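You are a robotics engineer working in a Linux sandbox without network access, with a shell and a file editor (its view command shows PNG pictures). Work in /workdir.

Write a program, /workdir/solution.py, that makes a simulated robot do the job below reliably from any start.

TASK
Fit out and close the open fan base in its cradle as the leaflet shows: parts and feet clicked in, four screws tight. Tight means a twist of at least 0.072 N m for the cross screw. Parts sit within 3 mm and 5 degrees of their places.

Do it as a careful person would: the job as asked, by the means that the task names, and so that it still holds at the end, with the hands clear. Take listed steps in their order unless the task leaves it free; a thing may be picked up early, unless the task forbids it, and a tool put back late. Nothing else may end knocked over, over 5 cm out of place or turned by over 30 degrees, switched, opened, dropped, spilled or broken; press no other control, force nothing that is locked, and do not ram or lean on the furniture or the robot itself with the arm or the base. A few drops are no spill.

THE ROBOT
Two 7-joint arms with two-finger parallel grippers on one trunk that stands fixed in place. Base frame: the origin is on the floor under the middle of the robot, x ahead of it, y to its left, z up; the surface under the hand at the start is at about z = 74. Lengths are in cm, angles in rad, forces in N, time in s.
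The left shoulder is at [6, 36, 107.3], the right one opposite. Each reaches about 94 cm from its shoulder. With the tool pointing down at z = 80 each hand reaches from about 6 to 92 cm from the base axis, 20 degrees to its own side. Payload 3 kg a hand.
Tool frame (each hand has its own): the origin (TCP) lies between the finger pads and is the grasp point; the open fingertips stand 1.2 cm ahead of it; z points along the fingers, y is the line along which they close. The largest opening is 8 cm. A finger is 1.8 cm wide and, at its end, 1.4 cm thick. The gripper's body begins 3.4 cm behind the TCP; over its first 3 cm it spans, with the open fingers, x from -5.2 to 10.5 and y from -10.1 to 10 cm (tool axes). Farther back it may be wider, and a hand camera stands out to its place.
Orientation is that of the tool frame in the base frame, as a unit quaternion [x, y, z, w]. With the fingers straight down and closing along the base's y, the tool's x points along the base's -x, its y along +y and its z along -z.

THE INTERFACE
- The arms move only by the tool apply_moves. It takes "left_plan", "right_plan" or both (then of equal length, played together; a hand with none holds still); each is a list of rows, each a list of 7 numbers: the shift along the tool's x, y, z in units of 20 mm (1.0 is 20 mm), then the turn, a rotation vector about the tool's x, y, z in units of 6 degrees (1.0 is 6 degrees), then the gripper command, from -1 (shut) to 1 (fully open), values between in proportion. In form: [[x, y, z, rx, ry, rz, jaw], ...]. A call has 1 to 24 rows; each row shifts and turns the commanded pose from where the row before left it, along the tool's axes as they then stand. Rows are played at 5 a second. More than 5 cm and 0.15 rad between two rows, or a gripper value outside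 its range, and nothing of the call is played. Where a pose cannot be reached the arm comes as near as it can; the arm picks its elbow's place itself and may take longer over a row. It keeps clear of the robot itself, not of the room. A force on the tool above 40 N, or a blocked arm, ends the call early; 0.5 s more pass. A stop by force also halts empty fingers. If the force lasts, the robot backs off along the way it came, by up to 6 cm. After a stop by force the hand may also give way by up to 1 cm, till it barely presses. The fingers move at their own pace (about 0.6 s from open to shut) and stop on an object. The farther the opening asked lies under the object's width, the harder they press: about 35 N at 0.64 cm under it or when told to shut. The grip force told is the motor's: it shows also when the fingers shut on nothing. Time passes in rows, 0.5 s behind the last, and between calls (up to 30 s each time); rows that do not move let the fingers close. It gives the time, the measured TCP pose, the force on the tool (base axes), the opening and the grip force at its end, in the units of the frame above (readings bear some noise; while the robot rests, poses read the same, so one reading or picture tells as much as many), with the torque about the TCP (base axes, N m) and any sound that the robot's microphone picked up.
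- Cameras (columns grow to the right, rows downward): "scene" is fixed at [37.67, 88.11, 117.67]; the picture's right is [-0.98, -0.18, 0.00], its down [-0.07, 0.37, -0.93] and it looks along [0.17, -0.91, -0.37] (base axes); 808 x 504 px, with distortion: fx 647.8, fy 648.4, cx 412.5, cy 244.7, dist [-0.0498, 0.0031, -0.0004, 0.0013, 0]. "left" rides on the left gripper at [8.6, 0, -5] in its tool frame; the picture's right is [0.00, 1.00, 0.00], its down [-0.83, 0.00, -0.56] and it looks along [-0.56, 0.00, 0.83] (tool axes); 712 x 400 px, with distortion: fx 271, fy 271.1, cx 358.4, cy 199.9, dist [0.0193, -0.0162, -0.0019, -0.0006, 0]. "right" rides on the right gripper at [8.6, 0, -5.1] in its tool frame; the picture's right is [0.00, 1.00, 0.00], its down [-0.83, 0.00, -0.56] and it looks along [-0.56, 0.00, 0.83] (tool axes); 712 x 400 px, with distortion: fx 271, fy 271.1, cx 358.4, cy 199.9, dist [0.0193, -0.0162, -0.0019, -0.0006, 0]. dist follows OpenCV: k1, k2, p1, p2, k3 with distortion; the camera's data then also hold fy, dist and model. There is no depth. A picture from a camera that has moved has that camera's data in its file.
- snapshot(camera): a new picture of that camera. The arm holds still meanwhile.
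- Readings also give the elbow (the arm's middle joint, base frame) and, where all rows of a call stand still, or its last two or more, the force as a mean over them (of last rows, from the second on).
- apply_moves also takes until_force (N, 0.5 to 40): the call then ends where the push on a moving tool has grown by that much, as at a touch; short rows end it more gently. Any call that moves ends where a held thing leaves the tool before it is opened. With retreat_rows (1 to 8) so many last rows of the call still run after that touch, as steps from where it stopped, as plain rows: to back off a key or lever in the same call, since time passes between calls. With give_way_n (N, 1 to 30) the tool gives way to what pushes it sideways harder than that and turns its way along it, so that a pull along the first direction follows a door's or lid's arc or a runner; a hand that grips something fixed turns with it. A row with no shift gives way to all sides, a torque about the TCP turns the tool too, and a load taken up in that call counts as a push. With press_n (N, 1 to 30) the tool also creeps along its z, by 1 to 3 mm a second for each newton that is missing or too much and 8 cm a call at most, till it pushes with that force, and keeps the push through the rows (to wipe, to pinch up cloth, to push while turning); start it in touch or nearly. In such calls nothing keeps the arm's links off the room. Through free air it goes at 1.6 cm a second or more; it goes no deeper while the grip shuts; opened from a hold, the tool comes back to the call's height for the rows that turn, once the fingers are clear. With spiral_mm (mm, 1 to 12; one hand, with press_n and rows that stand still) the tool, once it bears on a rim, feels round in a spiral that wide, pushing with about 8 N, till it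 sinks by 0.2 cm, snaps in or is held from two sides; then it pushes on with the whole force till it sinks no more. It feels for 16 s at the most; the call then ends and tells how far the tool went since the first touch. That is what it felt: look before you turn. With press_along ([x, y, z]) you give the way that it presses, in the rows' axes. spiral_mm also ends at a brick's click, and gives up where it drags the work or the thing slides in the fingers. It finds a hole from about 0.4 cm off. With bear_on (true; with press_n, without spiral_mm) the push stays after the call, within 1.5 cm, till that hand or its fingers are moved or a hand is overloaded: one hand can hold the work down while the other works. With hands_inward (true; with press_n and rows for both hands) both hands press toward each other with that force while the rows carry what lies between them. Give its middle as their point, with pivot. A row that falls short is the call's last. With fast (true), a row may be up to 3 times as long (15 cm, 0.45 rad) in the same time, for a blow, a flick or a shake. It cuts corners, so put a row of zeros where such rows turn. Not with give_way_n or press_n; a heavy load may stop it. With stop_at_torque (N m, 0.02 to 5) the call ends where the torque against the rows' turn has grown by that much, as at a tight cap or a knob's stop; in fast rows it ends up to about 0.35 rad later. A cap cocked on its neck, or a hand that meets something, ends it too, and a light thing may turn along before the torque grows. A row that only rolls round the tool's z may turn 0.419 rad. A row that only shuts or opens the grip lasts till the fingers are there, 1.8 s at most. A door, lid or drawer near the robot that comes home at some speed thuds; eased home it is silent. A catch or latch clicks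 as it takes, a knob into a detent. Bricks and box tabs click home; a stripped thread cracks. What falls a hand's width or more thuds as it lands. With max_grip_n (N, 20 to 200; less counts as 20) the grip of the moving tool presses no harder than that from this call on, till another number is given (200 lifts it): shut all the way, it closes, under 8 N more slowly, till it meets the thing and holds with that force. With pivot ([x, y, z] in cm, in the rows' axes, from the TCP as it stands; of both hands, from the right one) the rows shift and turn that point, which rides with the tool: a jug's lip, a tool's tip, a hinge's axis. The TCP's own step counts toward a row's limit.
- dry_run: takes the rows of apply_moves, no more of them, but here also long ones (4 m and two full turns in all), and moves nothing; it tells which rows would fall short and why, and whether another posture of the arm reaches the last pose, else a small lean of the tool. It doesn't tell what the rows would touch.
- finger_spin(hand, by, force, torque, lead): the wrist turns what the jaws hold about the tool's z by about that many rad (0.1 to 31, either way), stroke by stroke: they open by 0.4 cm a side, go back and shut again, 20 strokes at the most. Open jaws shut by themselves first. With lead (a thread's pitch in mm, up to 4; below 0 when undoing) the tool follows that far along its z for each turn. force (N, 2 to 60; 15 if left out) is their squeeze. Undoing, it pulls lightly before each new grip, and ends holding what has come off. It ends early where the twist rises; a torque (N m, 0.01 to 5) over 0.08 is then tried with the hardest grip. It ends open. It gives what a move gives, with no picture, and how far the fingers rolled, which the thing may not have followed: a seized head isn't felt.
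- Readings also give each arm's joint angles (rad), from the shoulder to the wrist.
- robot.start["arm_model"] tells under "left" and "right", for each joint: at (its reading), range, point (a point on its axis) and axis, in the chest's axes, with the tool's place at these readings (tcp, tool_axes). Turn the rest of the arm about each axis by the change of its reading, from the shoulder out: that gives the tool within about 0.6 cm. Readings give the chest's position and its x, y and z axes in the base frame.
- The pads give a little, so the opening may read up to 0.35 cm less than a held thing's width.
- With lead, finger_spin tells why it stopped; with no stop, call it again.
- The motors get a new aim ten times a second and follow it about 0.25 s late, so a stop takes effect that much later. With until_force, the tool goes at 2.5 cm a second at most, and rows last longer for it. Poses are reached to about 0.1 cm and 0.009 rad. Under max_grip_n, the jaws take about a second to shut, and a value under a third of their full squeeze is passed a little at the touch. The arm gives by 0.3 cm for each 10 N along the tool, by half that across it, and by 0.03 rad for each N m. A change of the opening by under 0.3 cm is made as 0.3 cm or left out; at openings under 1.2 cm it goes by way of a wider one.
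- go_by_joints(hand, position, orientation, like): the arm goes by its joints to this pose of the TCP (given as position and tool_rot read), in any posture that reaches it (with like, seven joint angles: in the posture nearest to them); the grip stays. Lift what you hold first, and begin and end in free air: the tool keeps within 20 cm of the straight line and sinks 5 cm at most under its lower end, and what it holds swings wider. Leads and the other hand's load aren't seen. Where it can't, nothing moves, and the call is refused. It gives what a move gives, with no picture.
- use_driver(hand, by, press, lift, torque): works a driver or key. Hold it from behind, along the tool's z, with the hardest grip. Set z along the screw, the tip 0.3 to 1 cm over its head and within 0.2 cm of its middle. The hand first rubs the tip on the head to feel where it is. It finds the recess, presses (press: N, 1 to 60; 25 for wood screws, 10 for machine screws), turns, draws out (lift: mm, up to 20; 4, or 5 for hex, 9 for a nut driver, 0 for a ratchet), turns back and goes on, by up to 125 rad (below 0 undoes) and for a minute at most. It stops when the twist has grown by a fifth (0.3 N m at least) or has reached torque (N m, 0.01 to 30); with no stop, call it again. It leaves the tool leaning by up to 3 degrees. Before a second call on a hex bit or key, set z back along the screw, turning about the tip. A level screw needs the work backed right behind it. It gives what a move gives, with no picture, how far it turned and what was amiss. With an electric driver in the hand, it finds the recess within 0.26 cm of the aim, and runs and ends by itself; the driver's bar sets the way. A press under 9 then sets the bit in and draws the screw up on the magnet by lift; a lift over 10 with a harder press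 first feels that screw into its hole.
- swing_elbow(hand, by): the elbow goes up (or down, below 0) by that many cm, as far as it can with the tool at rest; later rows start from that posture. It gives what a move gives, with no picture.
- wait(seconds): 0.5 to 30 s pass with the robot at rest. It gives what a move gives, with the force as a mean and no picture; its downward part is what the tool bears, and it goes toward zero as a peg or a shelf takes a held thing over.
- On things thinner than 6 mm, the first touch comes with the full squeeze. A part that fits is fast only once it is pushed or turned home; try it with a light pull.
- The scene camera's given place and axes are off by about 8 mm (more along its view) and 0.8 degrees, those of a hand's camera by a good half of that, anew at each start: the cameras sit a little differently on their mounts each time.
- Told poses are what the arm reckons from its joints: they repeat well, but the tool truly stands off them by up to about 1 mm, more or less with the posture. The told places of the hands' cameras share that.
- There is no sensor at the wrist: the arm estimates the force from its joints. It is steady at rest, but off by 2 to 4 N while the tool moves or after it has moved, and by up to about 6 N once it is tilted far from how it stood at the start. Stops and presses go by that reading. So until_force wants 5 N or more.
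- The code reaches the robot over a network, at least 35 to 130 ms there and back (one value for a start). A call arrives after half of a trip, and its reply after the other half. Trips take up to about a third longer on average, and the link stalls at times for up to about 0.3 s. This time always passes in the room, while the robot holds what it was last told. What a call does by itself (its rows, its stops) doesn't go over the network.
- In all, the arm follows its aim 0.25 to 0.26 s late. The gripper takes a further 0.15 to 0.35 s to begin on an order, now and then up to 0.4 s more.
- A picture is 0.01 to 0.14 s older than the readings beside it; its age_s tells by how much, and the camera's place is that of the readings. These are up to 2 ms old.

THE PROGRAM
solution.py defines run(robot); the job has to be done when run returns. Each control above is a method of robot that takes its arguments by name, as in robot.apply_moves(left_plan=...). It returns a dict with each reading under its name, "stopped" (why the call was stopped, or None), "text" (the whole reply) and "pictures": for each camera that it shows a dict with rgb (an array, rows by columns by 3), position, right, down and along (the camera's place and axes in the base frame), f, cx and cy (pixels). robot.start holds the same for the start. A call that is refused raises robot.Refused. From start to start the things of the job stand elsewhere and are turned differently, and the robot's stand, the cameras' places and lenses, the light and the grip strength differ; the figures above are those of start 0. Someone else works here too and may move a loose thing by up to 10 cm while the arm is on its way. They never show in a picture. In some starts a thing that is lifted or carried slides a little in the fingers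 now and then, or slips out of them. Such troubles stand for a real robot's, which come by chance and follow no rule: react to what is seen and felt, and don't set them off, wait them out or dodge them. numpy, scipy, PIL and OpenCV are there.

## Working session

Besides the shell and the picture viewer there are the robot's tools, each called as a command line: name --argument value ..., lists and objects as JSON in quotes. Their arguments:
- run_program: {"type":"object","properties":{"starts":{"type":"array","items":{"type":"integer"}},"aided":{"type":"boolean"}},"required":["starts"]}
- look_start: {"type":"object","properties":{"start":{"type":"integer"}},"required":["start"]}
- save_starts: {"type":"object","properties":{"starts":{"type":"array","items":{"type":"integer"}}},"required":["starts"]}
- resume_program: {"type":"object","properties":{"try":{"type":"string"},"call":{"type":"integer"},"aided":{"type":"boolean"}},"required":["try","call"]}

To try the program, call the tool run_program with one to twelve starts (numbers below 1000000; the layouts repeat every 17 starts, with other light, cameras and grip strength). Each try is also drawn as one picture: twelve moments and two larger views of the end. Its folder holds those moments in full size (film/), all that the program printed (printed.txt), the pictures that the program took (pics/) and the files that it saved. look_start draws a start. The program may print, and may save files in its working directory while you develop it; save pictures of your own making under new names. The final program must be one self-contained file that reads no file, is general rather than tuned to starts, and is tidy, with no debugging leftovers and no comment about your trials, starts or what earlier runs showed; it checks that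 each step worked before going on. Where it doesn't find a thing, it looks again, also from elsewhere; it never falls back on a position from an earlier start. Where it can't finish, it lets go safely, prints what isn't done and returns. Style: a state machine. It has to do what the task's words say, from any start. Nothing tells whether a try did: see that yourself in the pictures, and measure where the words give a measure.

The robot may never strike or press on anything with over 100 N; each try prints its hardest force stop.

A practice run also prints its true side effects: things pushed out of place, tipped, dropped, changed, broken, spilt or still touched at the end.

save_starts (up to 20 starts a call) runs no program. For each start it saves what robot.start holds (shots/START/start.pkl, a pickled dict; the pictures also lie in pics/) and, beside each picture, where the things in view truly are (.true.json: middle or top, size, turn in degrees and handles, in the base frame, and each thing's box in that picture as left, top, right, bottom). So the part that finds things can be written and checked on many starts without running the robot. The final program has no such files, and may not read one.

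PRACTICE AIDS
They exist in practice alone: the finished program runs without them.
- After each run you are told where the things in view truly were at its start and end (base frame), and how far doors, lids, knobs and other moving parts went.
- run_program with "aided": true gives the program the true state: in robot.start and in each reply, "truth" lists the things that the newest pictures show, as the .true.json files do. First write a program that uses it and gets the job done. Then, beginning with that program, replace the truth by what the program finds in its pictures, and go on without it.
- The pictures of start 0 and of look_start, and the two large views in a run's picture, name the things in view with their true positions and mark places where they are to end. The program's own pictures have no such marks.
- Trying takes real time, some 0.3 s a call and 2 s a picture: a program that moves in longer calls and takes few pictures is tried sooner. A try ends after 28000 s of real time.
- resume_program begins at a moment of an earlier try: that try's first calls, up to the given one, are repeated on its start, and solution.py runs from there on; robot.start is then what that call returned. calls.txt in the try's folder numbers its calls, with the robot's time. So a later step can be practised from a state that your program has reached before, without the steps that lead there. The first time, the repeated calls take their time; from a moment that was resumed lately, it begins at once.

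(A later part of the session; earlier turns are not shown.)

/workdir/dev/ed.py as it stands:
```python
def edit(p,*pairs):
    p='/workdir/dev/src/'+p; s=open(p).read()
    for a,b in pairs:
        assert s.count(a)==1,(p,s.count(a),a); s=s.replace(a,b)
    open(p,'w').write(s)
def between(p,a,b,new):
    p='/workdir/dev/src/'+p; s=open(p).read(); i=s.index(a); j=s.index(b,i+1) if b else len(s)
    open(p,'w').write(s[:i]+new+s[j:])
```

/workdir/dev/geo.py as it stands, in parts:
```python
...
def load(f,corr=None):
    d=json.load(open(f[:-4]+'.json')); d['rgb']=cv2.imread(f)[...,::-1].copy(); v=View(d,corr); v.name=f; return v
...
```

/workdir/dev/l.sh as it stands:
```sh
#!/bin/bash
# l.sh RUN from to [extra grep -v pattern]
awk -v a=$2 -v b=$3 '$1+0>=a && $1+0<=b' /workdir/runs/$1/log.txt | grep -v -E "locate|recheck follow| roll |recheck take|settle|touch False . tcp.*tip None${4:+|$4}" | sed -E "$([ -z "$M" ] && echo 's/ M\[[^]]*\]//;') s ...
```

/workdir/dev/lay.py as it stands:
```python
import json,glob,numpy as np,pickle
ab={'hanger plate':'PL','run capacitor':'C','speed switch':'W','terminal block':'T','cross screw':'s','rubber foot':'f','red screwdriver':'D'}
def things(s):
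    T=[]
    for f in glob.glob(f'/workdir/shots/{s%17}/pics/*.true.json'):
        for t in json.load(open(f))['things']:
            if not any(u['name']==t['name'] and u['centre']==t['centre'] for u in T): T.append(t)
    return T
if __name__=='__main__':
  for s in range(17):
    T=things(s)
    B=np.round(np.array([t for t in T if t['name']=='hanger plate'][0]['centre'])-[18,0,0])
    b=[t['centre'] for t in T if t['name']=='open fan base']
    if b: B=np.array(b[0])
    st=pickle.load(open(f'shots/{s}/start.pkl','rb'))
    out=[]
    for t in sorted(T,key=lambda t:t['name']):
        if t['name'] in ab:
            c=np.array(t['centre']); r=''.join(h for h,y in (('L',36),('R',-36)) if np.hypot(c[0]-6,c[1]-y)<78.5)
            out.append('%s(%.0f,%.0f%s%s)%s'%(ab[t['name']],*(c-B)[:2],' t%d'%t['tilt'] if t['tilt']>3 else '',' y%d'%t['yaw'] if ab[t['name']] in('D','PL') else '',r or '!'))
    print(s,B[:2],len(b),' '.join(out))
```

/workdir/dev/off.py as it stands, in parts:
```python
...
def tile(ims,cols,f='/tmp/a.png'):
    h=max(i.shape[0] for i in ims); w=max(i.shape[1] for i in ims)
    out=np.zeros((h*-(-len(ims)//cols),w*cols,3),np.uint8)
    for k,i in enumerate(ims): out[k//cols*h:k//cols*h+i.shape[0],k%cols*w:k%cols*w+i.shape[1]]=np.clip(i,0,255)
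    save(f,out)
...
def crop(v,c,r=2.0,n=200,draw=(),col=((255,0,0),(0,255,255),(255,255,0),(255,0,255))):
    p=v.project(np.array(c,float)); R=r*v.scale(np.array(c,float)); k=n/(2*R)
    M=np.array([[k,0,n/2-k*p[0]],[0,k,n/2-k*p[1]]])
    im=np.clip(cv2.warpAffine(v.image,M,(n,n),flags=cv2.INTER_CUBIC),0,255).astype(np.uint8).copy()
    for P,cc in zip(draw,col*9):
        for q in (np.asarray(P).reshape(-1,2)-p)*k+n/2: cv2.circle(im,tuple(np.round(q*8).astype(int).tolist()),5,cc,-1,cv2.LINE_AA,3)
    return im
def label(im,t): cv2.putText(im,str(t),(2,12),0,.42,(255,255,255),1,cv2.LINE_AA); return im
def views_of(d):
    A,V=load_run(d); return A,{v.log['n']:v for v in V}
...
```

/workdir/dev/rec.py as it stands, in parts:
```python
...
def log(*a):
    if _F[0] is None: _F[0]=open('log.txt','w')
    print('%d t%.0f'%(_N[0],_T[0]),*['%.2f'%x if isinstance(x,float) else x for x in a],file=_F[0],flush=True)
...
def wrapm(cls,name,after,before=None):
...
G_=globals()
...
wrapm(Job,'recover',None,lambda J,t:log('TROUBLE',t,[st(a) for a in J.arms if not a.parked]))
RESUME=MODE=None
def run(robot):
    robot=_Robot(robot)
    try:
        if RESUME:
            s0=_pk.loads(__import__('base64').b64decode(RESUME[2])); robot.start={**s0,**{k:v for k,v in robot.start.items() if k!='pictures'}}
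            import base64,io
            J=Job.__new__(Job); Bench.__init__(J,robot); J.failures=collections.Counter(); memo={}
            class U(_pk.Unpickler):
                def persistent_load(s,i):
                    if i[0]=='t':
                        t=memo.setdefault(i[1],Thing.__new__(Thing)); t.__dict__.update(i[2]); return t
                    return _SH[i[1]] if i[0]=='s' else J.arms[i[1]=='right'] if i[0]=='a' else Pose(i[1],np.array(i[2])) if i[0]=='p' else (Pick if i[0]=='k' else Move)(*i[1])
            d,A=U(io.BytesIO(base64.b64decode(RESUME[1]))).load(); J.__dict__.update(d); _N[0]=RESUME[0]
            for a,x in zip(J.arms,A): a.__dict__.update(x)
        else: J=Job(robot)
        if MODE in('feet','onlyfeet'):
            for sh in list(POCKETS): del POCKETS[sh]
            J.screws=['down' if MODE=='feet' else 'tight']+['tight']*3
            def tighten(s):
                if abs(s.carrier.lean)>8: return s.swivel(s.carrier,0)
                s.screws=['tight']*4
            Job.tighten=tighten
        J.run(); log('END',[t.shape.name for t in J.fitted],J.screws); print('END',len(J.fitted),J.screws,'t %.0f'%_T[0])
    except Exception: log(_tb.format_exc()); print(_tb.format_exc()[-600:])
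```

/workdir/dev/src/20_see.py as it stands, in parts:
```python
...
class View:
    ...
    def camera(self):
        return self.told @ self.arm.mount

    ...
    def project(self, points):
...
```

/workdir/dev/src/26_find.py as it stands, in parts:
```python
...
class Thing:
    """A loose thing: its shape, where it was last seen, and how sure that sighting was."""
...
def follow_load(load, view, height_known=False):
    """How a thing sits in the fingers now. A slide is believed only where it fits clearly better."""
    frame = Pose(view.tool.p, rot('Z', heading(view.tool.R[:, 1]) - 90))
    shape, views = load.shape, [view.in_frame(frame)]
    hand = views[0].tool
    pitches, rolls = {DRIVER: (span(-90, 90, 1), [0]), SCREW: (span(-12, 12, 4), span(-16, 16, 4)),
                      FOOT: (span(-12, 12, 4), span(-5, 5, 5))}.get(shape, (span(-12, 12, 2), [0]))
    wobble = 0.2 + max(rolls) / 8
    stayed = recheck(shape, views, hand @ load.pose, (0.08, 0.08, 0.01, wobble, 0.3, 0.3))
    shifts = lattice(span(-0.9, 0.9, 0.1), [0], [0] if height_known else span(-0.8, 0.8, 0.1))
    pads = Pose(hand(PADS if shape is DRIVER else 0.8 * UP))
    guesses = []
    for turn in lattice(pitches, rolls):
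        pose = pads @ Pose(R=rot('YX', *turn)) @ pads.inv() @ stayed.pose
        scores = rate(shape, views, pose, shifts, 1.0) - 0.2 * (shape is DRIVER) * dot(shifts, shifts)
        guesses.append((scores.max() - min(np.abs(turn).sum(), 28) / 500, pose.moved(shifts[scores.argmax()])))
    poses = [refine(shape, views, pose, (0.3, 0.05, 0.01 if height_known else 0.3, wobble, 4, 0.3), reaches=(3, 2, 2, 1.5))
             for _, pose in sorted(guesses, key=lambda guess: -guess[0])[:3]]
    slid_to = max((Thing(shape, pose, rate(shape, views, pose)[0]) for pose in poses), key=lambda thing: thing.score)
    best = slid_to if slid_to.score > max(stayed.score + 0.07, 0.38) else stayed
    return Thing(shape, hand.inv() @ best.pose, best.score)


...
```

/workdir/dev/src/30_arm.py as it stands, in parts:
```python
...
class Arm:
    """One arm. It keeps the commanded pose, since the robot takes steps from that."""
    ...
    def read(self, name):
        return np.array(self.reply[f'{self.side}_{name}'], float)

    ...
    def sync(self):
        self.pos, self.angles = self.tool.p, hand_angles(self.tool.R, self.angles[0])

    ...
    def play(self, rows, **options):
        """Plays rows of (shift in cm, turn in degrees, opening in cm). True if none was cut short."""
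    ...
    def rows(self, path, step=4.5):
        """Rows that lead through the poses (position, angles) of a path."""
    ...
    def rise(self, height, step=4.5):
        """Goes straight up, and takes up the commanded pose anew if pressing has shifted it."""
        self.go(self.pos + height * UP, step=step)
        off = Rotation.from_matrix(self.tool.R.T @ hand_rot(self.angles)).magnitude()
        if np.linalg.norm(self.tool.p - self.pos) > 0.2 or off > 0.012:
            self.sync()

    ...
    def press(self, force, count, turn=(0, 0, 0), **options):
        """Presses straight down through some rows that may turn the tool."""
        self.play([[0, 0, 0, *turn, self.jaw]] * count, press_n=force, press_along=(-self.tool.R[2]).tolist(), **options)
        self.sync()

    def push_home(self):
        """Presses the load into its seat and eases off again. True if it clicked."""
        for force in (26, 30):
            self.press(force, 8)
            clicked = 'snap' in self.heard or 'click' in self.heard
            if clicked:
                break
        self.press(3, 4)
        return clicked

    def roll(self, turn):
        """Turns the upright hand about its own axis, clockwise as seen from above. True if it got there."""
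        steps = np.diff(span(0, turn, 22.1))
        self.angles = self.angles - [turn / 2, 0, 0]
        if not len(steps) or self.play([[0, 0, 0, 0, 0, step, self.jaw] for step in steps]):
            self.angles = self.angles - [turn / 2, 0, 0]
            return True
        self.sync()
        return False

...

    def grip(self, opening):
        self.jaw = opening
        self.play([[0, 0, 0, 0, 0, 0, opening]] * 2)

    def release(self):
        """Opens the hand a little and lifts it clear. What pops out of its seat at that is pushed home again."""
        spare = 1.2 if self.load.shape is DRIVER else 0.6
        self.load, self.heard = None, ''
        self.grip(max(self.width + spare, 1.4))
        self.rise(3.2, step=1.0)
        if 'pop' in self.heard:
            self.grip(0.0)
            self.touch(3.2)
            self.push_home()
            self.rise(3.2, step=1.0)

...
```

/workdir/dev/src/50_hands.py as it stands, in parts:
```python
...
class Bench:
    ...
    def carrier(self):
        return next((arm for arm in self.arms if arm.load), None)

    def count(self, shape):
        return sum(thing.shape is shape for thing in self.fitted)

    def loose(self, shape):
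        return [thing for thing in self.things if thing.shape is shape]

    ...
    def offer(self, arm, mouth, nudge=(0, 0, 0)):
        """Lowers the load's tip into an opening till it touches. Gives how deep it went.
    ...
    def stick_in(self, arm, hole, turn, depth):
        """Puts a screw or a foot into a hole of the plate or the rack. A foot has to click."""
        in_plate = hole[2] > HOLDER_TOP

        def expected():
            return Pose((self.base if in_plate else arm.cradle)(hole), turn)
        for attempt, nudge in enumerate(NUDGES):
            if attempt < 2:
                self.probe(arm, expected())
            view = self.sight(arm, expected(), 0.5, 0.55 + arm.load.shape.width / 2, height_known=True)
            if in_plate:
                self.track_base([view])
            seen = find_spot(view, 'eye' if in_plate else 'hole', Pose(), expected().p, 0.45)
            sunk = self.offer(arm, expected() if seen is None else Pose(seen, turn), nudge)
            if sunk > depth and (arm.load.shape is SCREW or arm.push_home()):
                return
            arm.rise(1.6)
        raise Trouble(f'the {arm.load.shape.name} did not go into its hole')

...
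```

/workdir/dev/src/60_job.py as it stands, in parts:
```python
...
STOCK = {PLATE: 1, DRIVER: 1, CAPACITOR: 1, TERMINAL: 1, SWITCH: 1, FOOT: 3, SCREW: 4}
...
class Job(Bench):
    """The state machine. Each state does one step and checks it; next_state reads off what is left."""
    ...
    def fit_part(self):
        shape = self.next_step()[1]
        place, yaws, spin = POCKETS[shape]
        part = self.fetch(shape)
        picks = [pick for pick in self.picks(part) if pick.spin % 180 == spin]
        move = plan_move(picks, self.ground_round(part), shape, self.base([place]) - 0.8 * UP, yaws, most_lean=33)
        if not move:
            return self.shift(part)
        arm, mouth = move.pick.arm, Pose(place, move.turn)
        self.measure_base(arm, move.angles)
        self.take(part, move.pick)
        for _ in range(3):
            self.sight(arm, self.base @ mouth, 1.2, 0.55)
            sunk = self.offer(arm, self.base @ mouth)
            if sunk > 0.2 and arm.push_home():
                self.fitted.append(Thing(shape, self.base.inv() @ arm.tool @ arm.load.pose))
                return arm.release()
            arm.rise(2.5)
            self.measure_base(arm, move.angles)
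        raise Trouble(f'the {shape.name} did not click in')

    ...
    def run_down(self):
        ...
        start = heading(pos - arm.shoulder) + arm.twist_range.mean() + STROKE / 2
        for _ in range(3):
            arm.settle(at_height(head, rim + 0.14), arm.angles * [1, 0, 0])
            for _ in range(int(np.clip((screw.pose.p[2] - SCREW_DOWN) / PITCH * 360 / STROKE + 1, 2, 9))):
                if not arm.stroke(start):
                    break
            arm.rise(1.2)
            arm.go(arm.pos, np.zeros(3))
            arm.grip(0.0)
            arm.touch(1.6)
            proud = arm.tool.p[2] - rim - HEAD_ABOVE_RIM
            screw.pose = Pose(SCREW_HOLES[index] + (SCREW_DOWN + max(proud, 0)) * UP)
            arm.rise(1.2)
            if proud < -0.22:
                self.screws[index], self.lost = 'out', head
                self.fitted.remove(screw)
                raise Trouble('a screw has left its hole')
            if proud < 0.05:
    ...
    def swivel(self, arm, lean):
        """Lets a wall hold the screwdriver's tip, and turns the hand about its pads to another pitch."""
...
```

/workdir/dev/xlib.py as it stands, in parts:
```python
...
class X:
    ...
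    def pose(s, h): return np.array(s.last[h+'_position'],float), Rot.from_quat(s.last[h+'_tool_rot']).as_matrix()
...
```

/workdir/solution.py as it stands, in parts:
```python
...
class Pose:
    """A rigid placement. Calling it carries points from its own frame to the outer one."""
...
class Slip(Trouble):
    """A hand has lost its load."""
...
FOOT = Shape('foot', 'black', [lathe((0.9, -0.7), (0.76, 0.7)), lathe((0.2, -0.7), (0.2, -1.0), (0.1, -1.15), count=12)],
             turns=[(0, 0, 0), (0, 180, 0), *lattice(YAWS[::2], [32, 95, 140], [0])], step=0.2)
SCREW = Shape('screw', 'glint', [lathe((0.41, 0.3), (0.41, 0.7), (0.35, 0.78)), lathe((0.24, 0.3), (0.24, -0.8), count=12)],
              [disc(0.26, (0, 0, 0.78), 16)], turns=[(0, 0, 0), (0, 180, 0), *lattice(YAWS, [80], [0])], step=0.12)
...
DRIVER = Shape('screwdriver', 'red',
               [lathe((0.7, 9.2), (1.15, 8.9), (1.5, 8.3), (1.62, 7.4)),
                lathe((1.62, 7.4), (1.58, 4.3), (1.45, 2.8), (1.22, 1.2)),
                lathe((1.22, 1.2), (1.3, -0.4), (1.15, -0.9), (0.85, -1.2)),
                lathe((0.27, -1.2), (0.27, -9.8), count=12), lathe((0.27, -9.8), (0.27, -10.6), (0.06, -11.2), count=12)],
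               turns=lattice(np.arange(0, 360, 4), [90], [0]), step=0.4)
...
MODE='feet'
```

View /tmp/a.png

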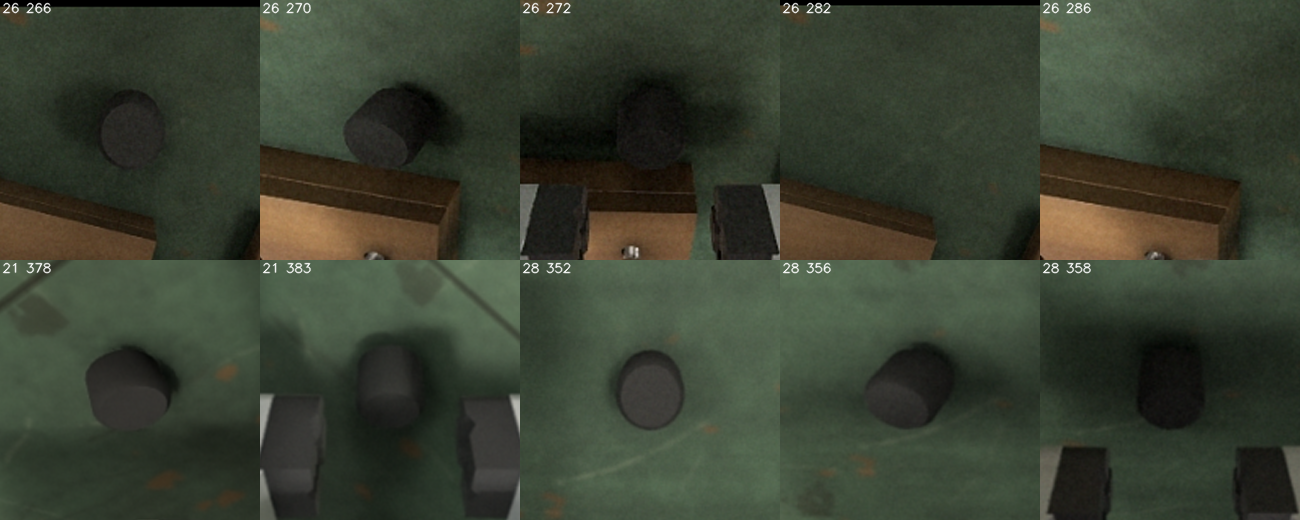

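```bash
cd /workdir/dev; ./l.sh 029_start26 368 378 "base|spot" | cut -c1-150; ./l.sh 029_start20 120 190 "base|spot|touch|elbow" | cut -c1-190 | tail -32
```

```text
371 touch True r tcp [67.48 -9.16 81.5] tip [67.54 -9.18 79.41] F[-1.2 1.9 3.6] w1.63
371 offer [67.46 -9.23 79.75] sunk 0.34
372 press None r tcp [67.74 -9.2 81.07] tip [67.82 -9.22 78.98] F[-0.7 -3. 23.8] w1.67
373 press None r tcp [67.81 -9.19 81.01] tip [67.89 -9.21 78.92] F[-3. -4.2 29.3] w1.67
374 ! ['heard: snap'] None
374 press None r tcp [67.48 -9.19 81.16] tip [67.56 -9.22 79.07] F[1. 2.9 4.7] w1.67
377 load 0.65 [-0.07 0.02 0.94] z[0. 0.] -> [-0.17 0.03 0.93] z[0.1 0.] 
122 inspect plate True [77.21 1.03 74.08] r[2.1 0. 0.] tilt 0
122 plan fit_plate l cost 3.1 lean -6 spin 180 pick [77.52 1.5 75.57] [-178. -6. 0.] open 4.4 hold [-0.47 0.45 1.45] -> [59. 1. 79.8] [-180. -6. 0.] tilt 0
134 took plate 3.17 [-0.4 0.45 1.35] z[6. 0.]
135 ! [] stopped in row 4 (left hand): the held thing left the tool; the commanded pose is now the measured one
135 TROUBLE the plate slipped from the fingers ['l tcp [74.27 1.46 82.9] tip [74.03 1. 81.42] F[-2.1 1.8 -0.2] w0.00']
137 STATE search cpu 26
149 found plate 1 [(0.87, [76.6, 0.7, 74.1])]
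155 inspect plate True [76.63 0.64 74.07] r[2.3 0. 0.] tilt 0
155 STATE fit_plate cpu 31
161 inspect plate True [76.69 0.68 74.12] r[2.3 0. 0.] tilt 0
161 plan fit_plate l cost 2.7 lean -3 spin 180 pick [76.63 1.13 75.57] [-178. -3. 0.] open 4.4 hold [-0.04 0.45 1.45] -> [59. 1. 79.8] [-180. -3. 0.] tilt 0
174 took plate 3.17 [-0.01 0.45 1.39] z[3. -0.]
176 load 0.80 [-0.01 0.45 1.39] z[3. -0.] -> [-0.03 0.52 1.41] z[3.1 -0.] 
181 offer [58.95 0.95 79.9] sunk 0.24
187 recheck fit_plate [185, 187] plate 0.83 d [-0.06 0.02 -0.01] [58.88 0.96 79.75] r[-0.3 -0.3 0.]
187 STATE take_driver cpu 34
```

```bash
cd /workdir/dev; cat > t30.py <<'E'
from off import *
ims=[]
arms,V=views_of('023_start6')
c=np.array([59,-9,78.])
ns=sorted([n for n in V if 132<n<160],key=lambda n:np.linalg.norm(V[n].project(c)-[356,170])+5*np.linalg.norm(V[n].camera.p-c))[:3]
ims+=[label(crop(V[n],c,13,480),n) for n in ns]
tile(ims,3)
E
python3 t30.py; cat src/20_see.py | sed -n 1,125p
```

```text
# ---------------------------------------------------------------------------------- seeing

CAMERA = Pose((8.62, 0, -5.05), rot('YZ', -34.22, 90))       # in its hand's frame; axes: right, down, along


def ramp(value, zero, one):
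    return np.clip((value - zero) / (one - zero), 0, 1)


def blurred(image, sigma):
    return cv2.GaussianBlur(image, (0, 0), sigma)


def hues(image):
    """Two measures of colour that do not depend on brightness: green over red, green over blue."""
    logs = np.log(image + 4)
    return logs[..., 1] - logs[..., 0], logs[..., 1] - logs[..., 2]


def sample(image, pixels, outside=0.0):
    flat = np.asarray(pixels, np.float32).reshape(-1, 2)
    padded = np.pad(flat, ((0, 256 - len(flat) % 256), (0, 0))).reshape(-1, 256, 2)
    values = cv2.remap(image, padded, None, cv2.INTER_LINEAR, borderValue=(outside,) * 4)
    return values.reshape(-1, *image.shape[2:])[:len(flat)].reshape(np.shape(pixels)[:-1] + image.shape[2:])


class View:
    """A picture from a hand's camera, balanced so that the green bench has its usual colour."""
    BENCH = np.array([75, 90, 70], np.float32)

    def __init__(self, picture, arm):
        self.arm, self.width = arm, arm.width
        axes = np.column_stack([picture['right'], picture['down'], picture['along']])
        self.told = Pose(picture['position'] - arm.skew, Rotation.from_matrix(axes).as_matrix())
        self.tool = self.told @ CAMERA.inv()
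        self.focal = np.array([picture['f'], picture.get('fy', picture['f'])])
        self.centre = np.array([picture['cx'], picture['cy']])
        self.dist = np.array(picture.get('dist', np.zeros(5)), float)
        raw = np.asarray(picture['rgb'], np.float32)
        small = cv2.resize(raw, None, fx=0.125, fy=0.125, interpolation=cv2.INTER_AREA)
        over_red, over_blue = hues(small)
        bench = small[(over_red > 0.1) & (over_blue > 0.08)]
        if len(bench) > 300:
            arm.gain = self.BENCH / np.median(bench, axis=0)
        self.image = raw * arm.gain
        self.size = np.array(raw.shape[1::-1])
        self.ground = None
        self.cache = {}

    @property
    def camera(self):
        return self.told @ self.arm.mount

    def in_frame(self, frame):
        """The same picture, placed in another frame."""
        twin = copy.copy(self)
        twin.told, twin.tool, twin.ground = frame.inv() @ self.told, frame.inv() @ self.tool, None
        return twin

    def project(self, points):
        c = self.camera.inv()(points)
        depth = np.maximum(c[..., 2], 0.01)
        x, y = c[..., 0] / depth, c[..., 1] / depth
        k1, k2, p1, p2, k3 = self.dist
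        r2 = np.minimum(x * x + y * y, 2.8)
        bulge = 1 + r2 * (k1 + r2 * (k2 + r2 * k3)) + np.clip(2 * p1 * y + 2 * p2 * x, -0.05, 0.05)
        return np.stack([x * bulge + p2 * r2, y * bulge + p1 * r2], -1) * self.focal + self.centre

    def scale(self, point):
        """Pixels to the cm at a point."""
        return self.focal[0] / max(self.camera.inv()(point)[2], 1)

    def cached(self, key, make):
        if key not in self.cache:
            self.cache[key] = make()
        return self.cache[key]

    def tint(self, name):
        """For each pixel, from 0 to 1, how well it has the named colour."""
        def make():
            image = blurred(self.image, 1.2)
            (u, v), light = hues(image), image.mean(-1)
            return {'green': lambda: ramp(u, 0.05, 0.12) * ramp(v, 0.08, 0.16),
                    'brown': lambda: ramp(u, -0.1, -0.2) * ramp(v, 0.12, 0.2) * ramp(v, 0.65, 0.5),
                    'red': lambda: ramp(u, -0.35, -0.55) * ramp(v, 0.35, 0.2),
                    'yellow': lambda: ramp(v, 0.5, 0.8) * ramp(u, 0.12, 0.02) * ramp(u, -0.5, -0.35),
                    'grey': lambda: ramp(u + v, 0.3, 0.18) * ramp(u, -0.2, -0.1) * ramp(np.abs(v - 0.05), 0.25, 0.17),
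                    'black': lambda: self.tint('grey') * ramp(light, 100, 70),
                    'pale': lambda: ramp(u, 0.11, 0.04) * ramp(u, -0.18, -0.1) * ramp(v, 0.38, 0.28) * ramp(light, 55, 80),
                    'glint': lambda: ramp(blurred(self.tint('grey'), 3), 0.02, 0.3) * 1.5 * (
                        blurred(np.linalg.norm(self.grain(0), axis=-1), 3.5) - np.linalg.norm(self.grain(3.5), axis=-1)),
                    }[name]().astype(np.float32)
        return self.cached(name, make)

    @property
    def slopes(self):
        """The slopes of the colours along the rows and the columns; hue counts more than brightness."""
        def make():
            logs = np.sqrt(blurred(self.image, 0.8) + 10)
            logs = logs + 2 * blurred(logs - logs.mean(-1, keepdims=True), 0.6)
            return [cv2.Sobel(logs, cv2.CV_32F, *order, scale=1 / 8) for order in ((1, 0), (0, 1))]
        return self.cached('slopes', make)

    @property
    def noise(self):
        """The squared slope from which on an edge is believed."""
        return self.cached('noise', lambda: 0.004 + 3 * float(np.median(sum(dot(s, s) for s in self.slopes)[::3, ::3])))

    def grain(self, blur):
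        """For each pixel the direction of its edge, as a vector of twice that angle, long if it is clear."""
        def make():
            if blur:
                return blurred(self.grain(0), blur)
            x, y = self.slopes
            xx, yy = dot(x, x), dot(y, y)
            return np.dstack([xx - yy, 2 * dot(x, y)]) / (xx + yy + self.noise)[..., None]
        return self.cached(('grain', blur), make)

    def cover(self, solids, grow):
        """A mask that is 0 where convex solids stand in the picture, widened by some pixels."""
        mask = np.ones(self.size[::-1], np.float32)
        for points in solids:
            pixels = np.clip(self.project(points), -5000, 5000)
            cv2.fillConvexPoly(mask, cv2.convexHull(np.round(pixels).astype(np.int32)), 0)
```

View /tmp/a.png

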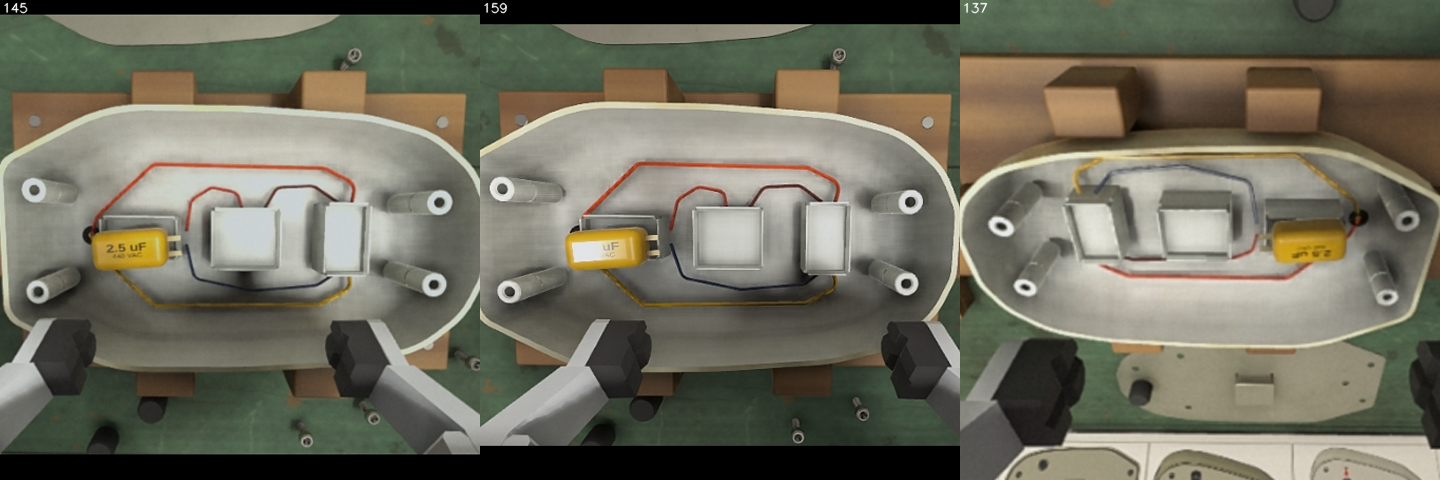

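```bash
cd /workdir/dev
cat > e.py <<'E'
import sys; sys.path.insert(0,'/workdir/dev')
from ed import *
edit('26_find.py',("    best = slid_to if slid_to.score > max(stayed.score + 0.07, 0.38) else stayed","    end_on = shape is DRIVER and abs(load.pose.R[0, 2]) > 0.5\n    best = slid_to if slid_to.score > max(stayed.score + 0.07 + 0.2 * end_on, 0.38) else stayed"))
between('30_arm.py',"    def push_home(","    def roll(",'''    @property
    def clicked(self):
        return 'snap' in self.heard or 'click' in self.heard

    def push_home(self):
        """Presses the load into its seat and eases off again."""
        for force in (26, 30):
            self.press(force, 8)
            if self.clicked:
                break
        self.press(3, 4)

''')
between('30_arm.py',"    def grip(","    def release(",'''    def grip(self, *openings):
        """Takes the fingers through some openings, one after the other."""
        self.jaw = openings[-1]
        self.play([[0, 0, 0, 0, 0, 0, opening] for opening in (*openings, self.jaw)])

''')
edit('50_hands.py',("        arm.grip(0.0)\n        if arm.width < 0.3","        arm.grip(max(pick.width + 0.3, 1.3), max(pick.width - 0.1, 1.3), 0.0)\n        if arm.width < 0.3"),
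("""            if sunk > depth and (arm.load.shape is SCREW or arm.push_home()):
                return
""","""            if sunk > depth and arm.load.shape is FOOT:
                arm.push_home()
            if arm.clicked or (sunk > depth and arm.load.shape is SCREW):
                return
"""))
edit('60_job.py',("""            sunk = self.offer(arm, self.base @ mouth)
            if sunk > 0.2 and arm.push_home():
""","""            if self.offer(arm, self.base @ mouth) > 0.2:
                arm.push_home()
            if arm.clicked:
"""))
s=open('/workdir/dev/rec.py').read()
s=s.replace("""        if MODE in('feet',""","""        if MODE=='drop':
            rng=np.random.default_rng(int(1e4*robot.start['left_position'][0])+SEED); done=set()
            def doom(r,b,t,p):
                if t.shape is not FOOT and rng.random()<CHANCE[t.shape.name] and not(b.dropped and b.dropped[-1]==t.shape): p.arm.doomed=True; b.dropped.append(t.shape)
            wrapm(Bench,'take',doom); J.dropped=[]; play=Arm.play
            def dplay(a,rows,**o):
                if getattr(a,'doomed',0) and a.load and len(rows)>6:
                    a.doomed=False; k=int(rng.integers(1,len(rows)-3)); log(' DROP at row',k,'of',len(rows)); L=a.load; a.load=None
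                    play(a,rows[:k]+[r[:6]+[min(a.width+2,8)] for r in rows[k:k+3]]+[[0]*6+[min(a.width+2,8)]]); a.sync(); a.rise(2); a.grip(0.0); a.load=L
                    raise Slip('dropped '+L.shape.name)
                return play(a,rows,**o)
            Arm.play=dplay
            def run_down(s):
                s.screws[s.screws.index('loose')]='down'; s.dropped.append(None)
            def tighten(s):
                if abs(s.carrier.lean)>8: return s.swivel(s.carrier,0)
                s.screws=['tight']*4
            def fit_foot(s): s.fitted.append(Thing(FOOT,Pose()))
            Job.tighten=tighten; Job.run_down=run_down; Job.fit_foot=fit_foot; Job.lacking=lambda s,sh:max(0,STOCK[sh]-s.count(sh)-len(s.loose(sh))); G_['MOST_FAILURES']=3
        if MODE in('feet',""").replace("RESUME=MODE=None","RESUME=MODE=None; SEED=0; CHANCE={'capacitor':.7,'switch':.7,'terminal block':.7,'plate':.7,'screw':.6,'screwdriver':1}")
open('/workdir/dev/rec.py','w').write(s)
E
python3 e.py; python3 lint.py; ./mk.sh; echo "MODE='drop'" >> ../solution.py
```

```text
1840 lines; long: [1075, 1094, 1153, 1647]
```

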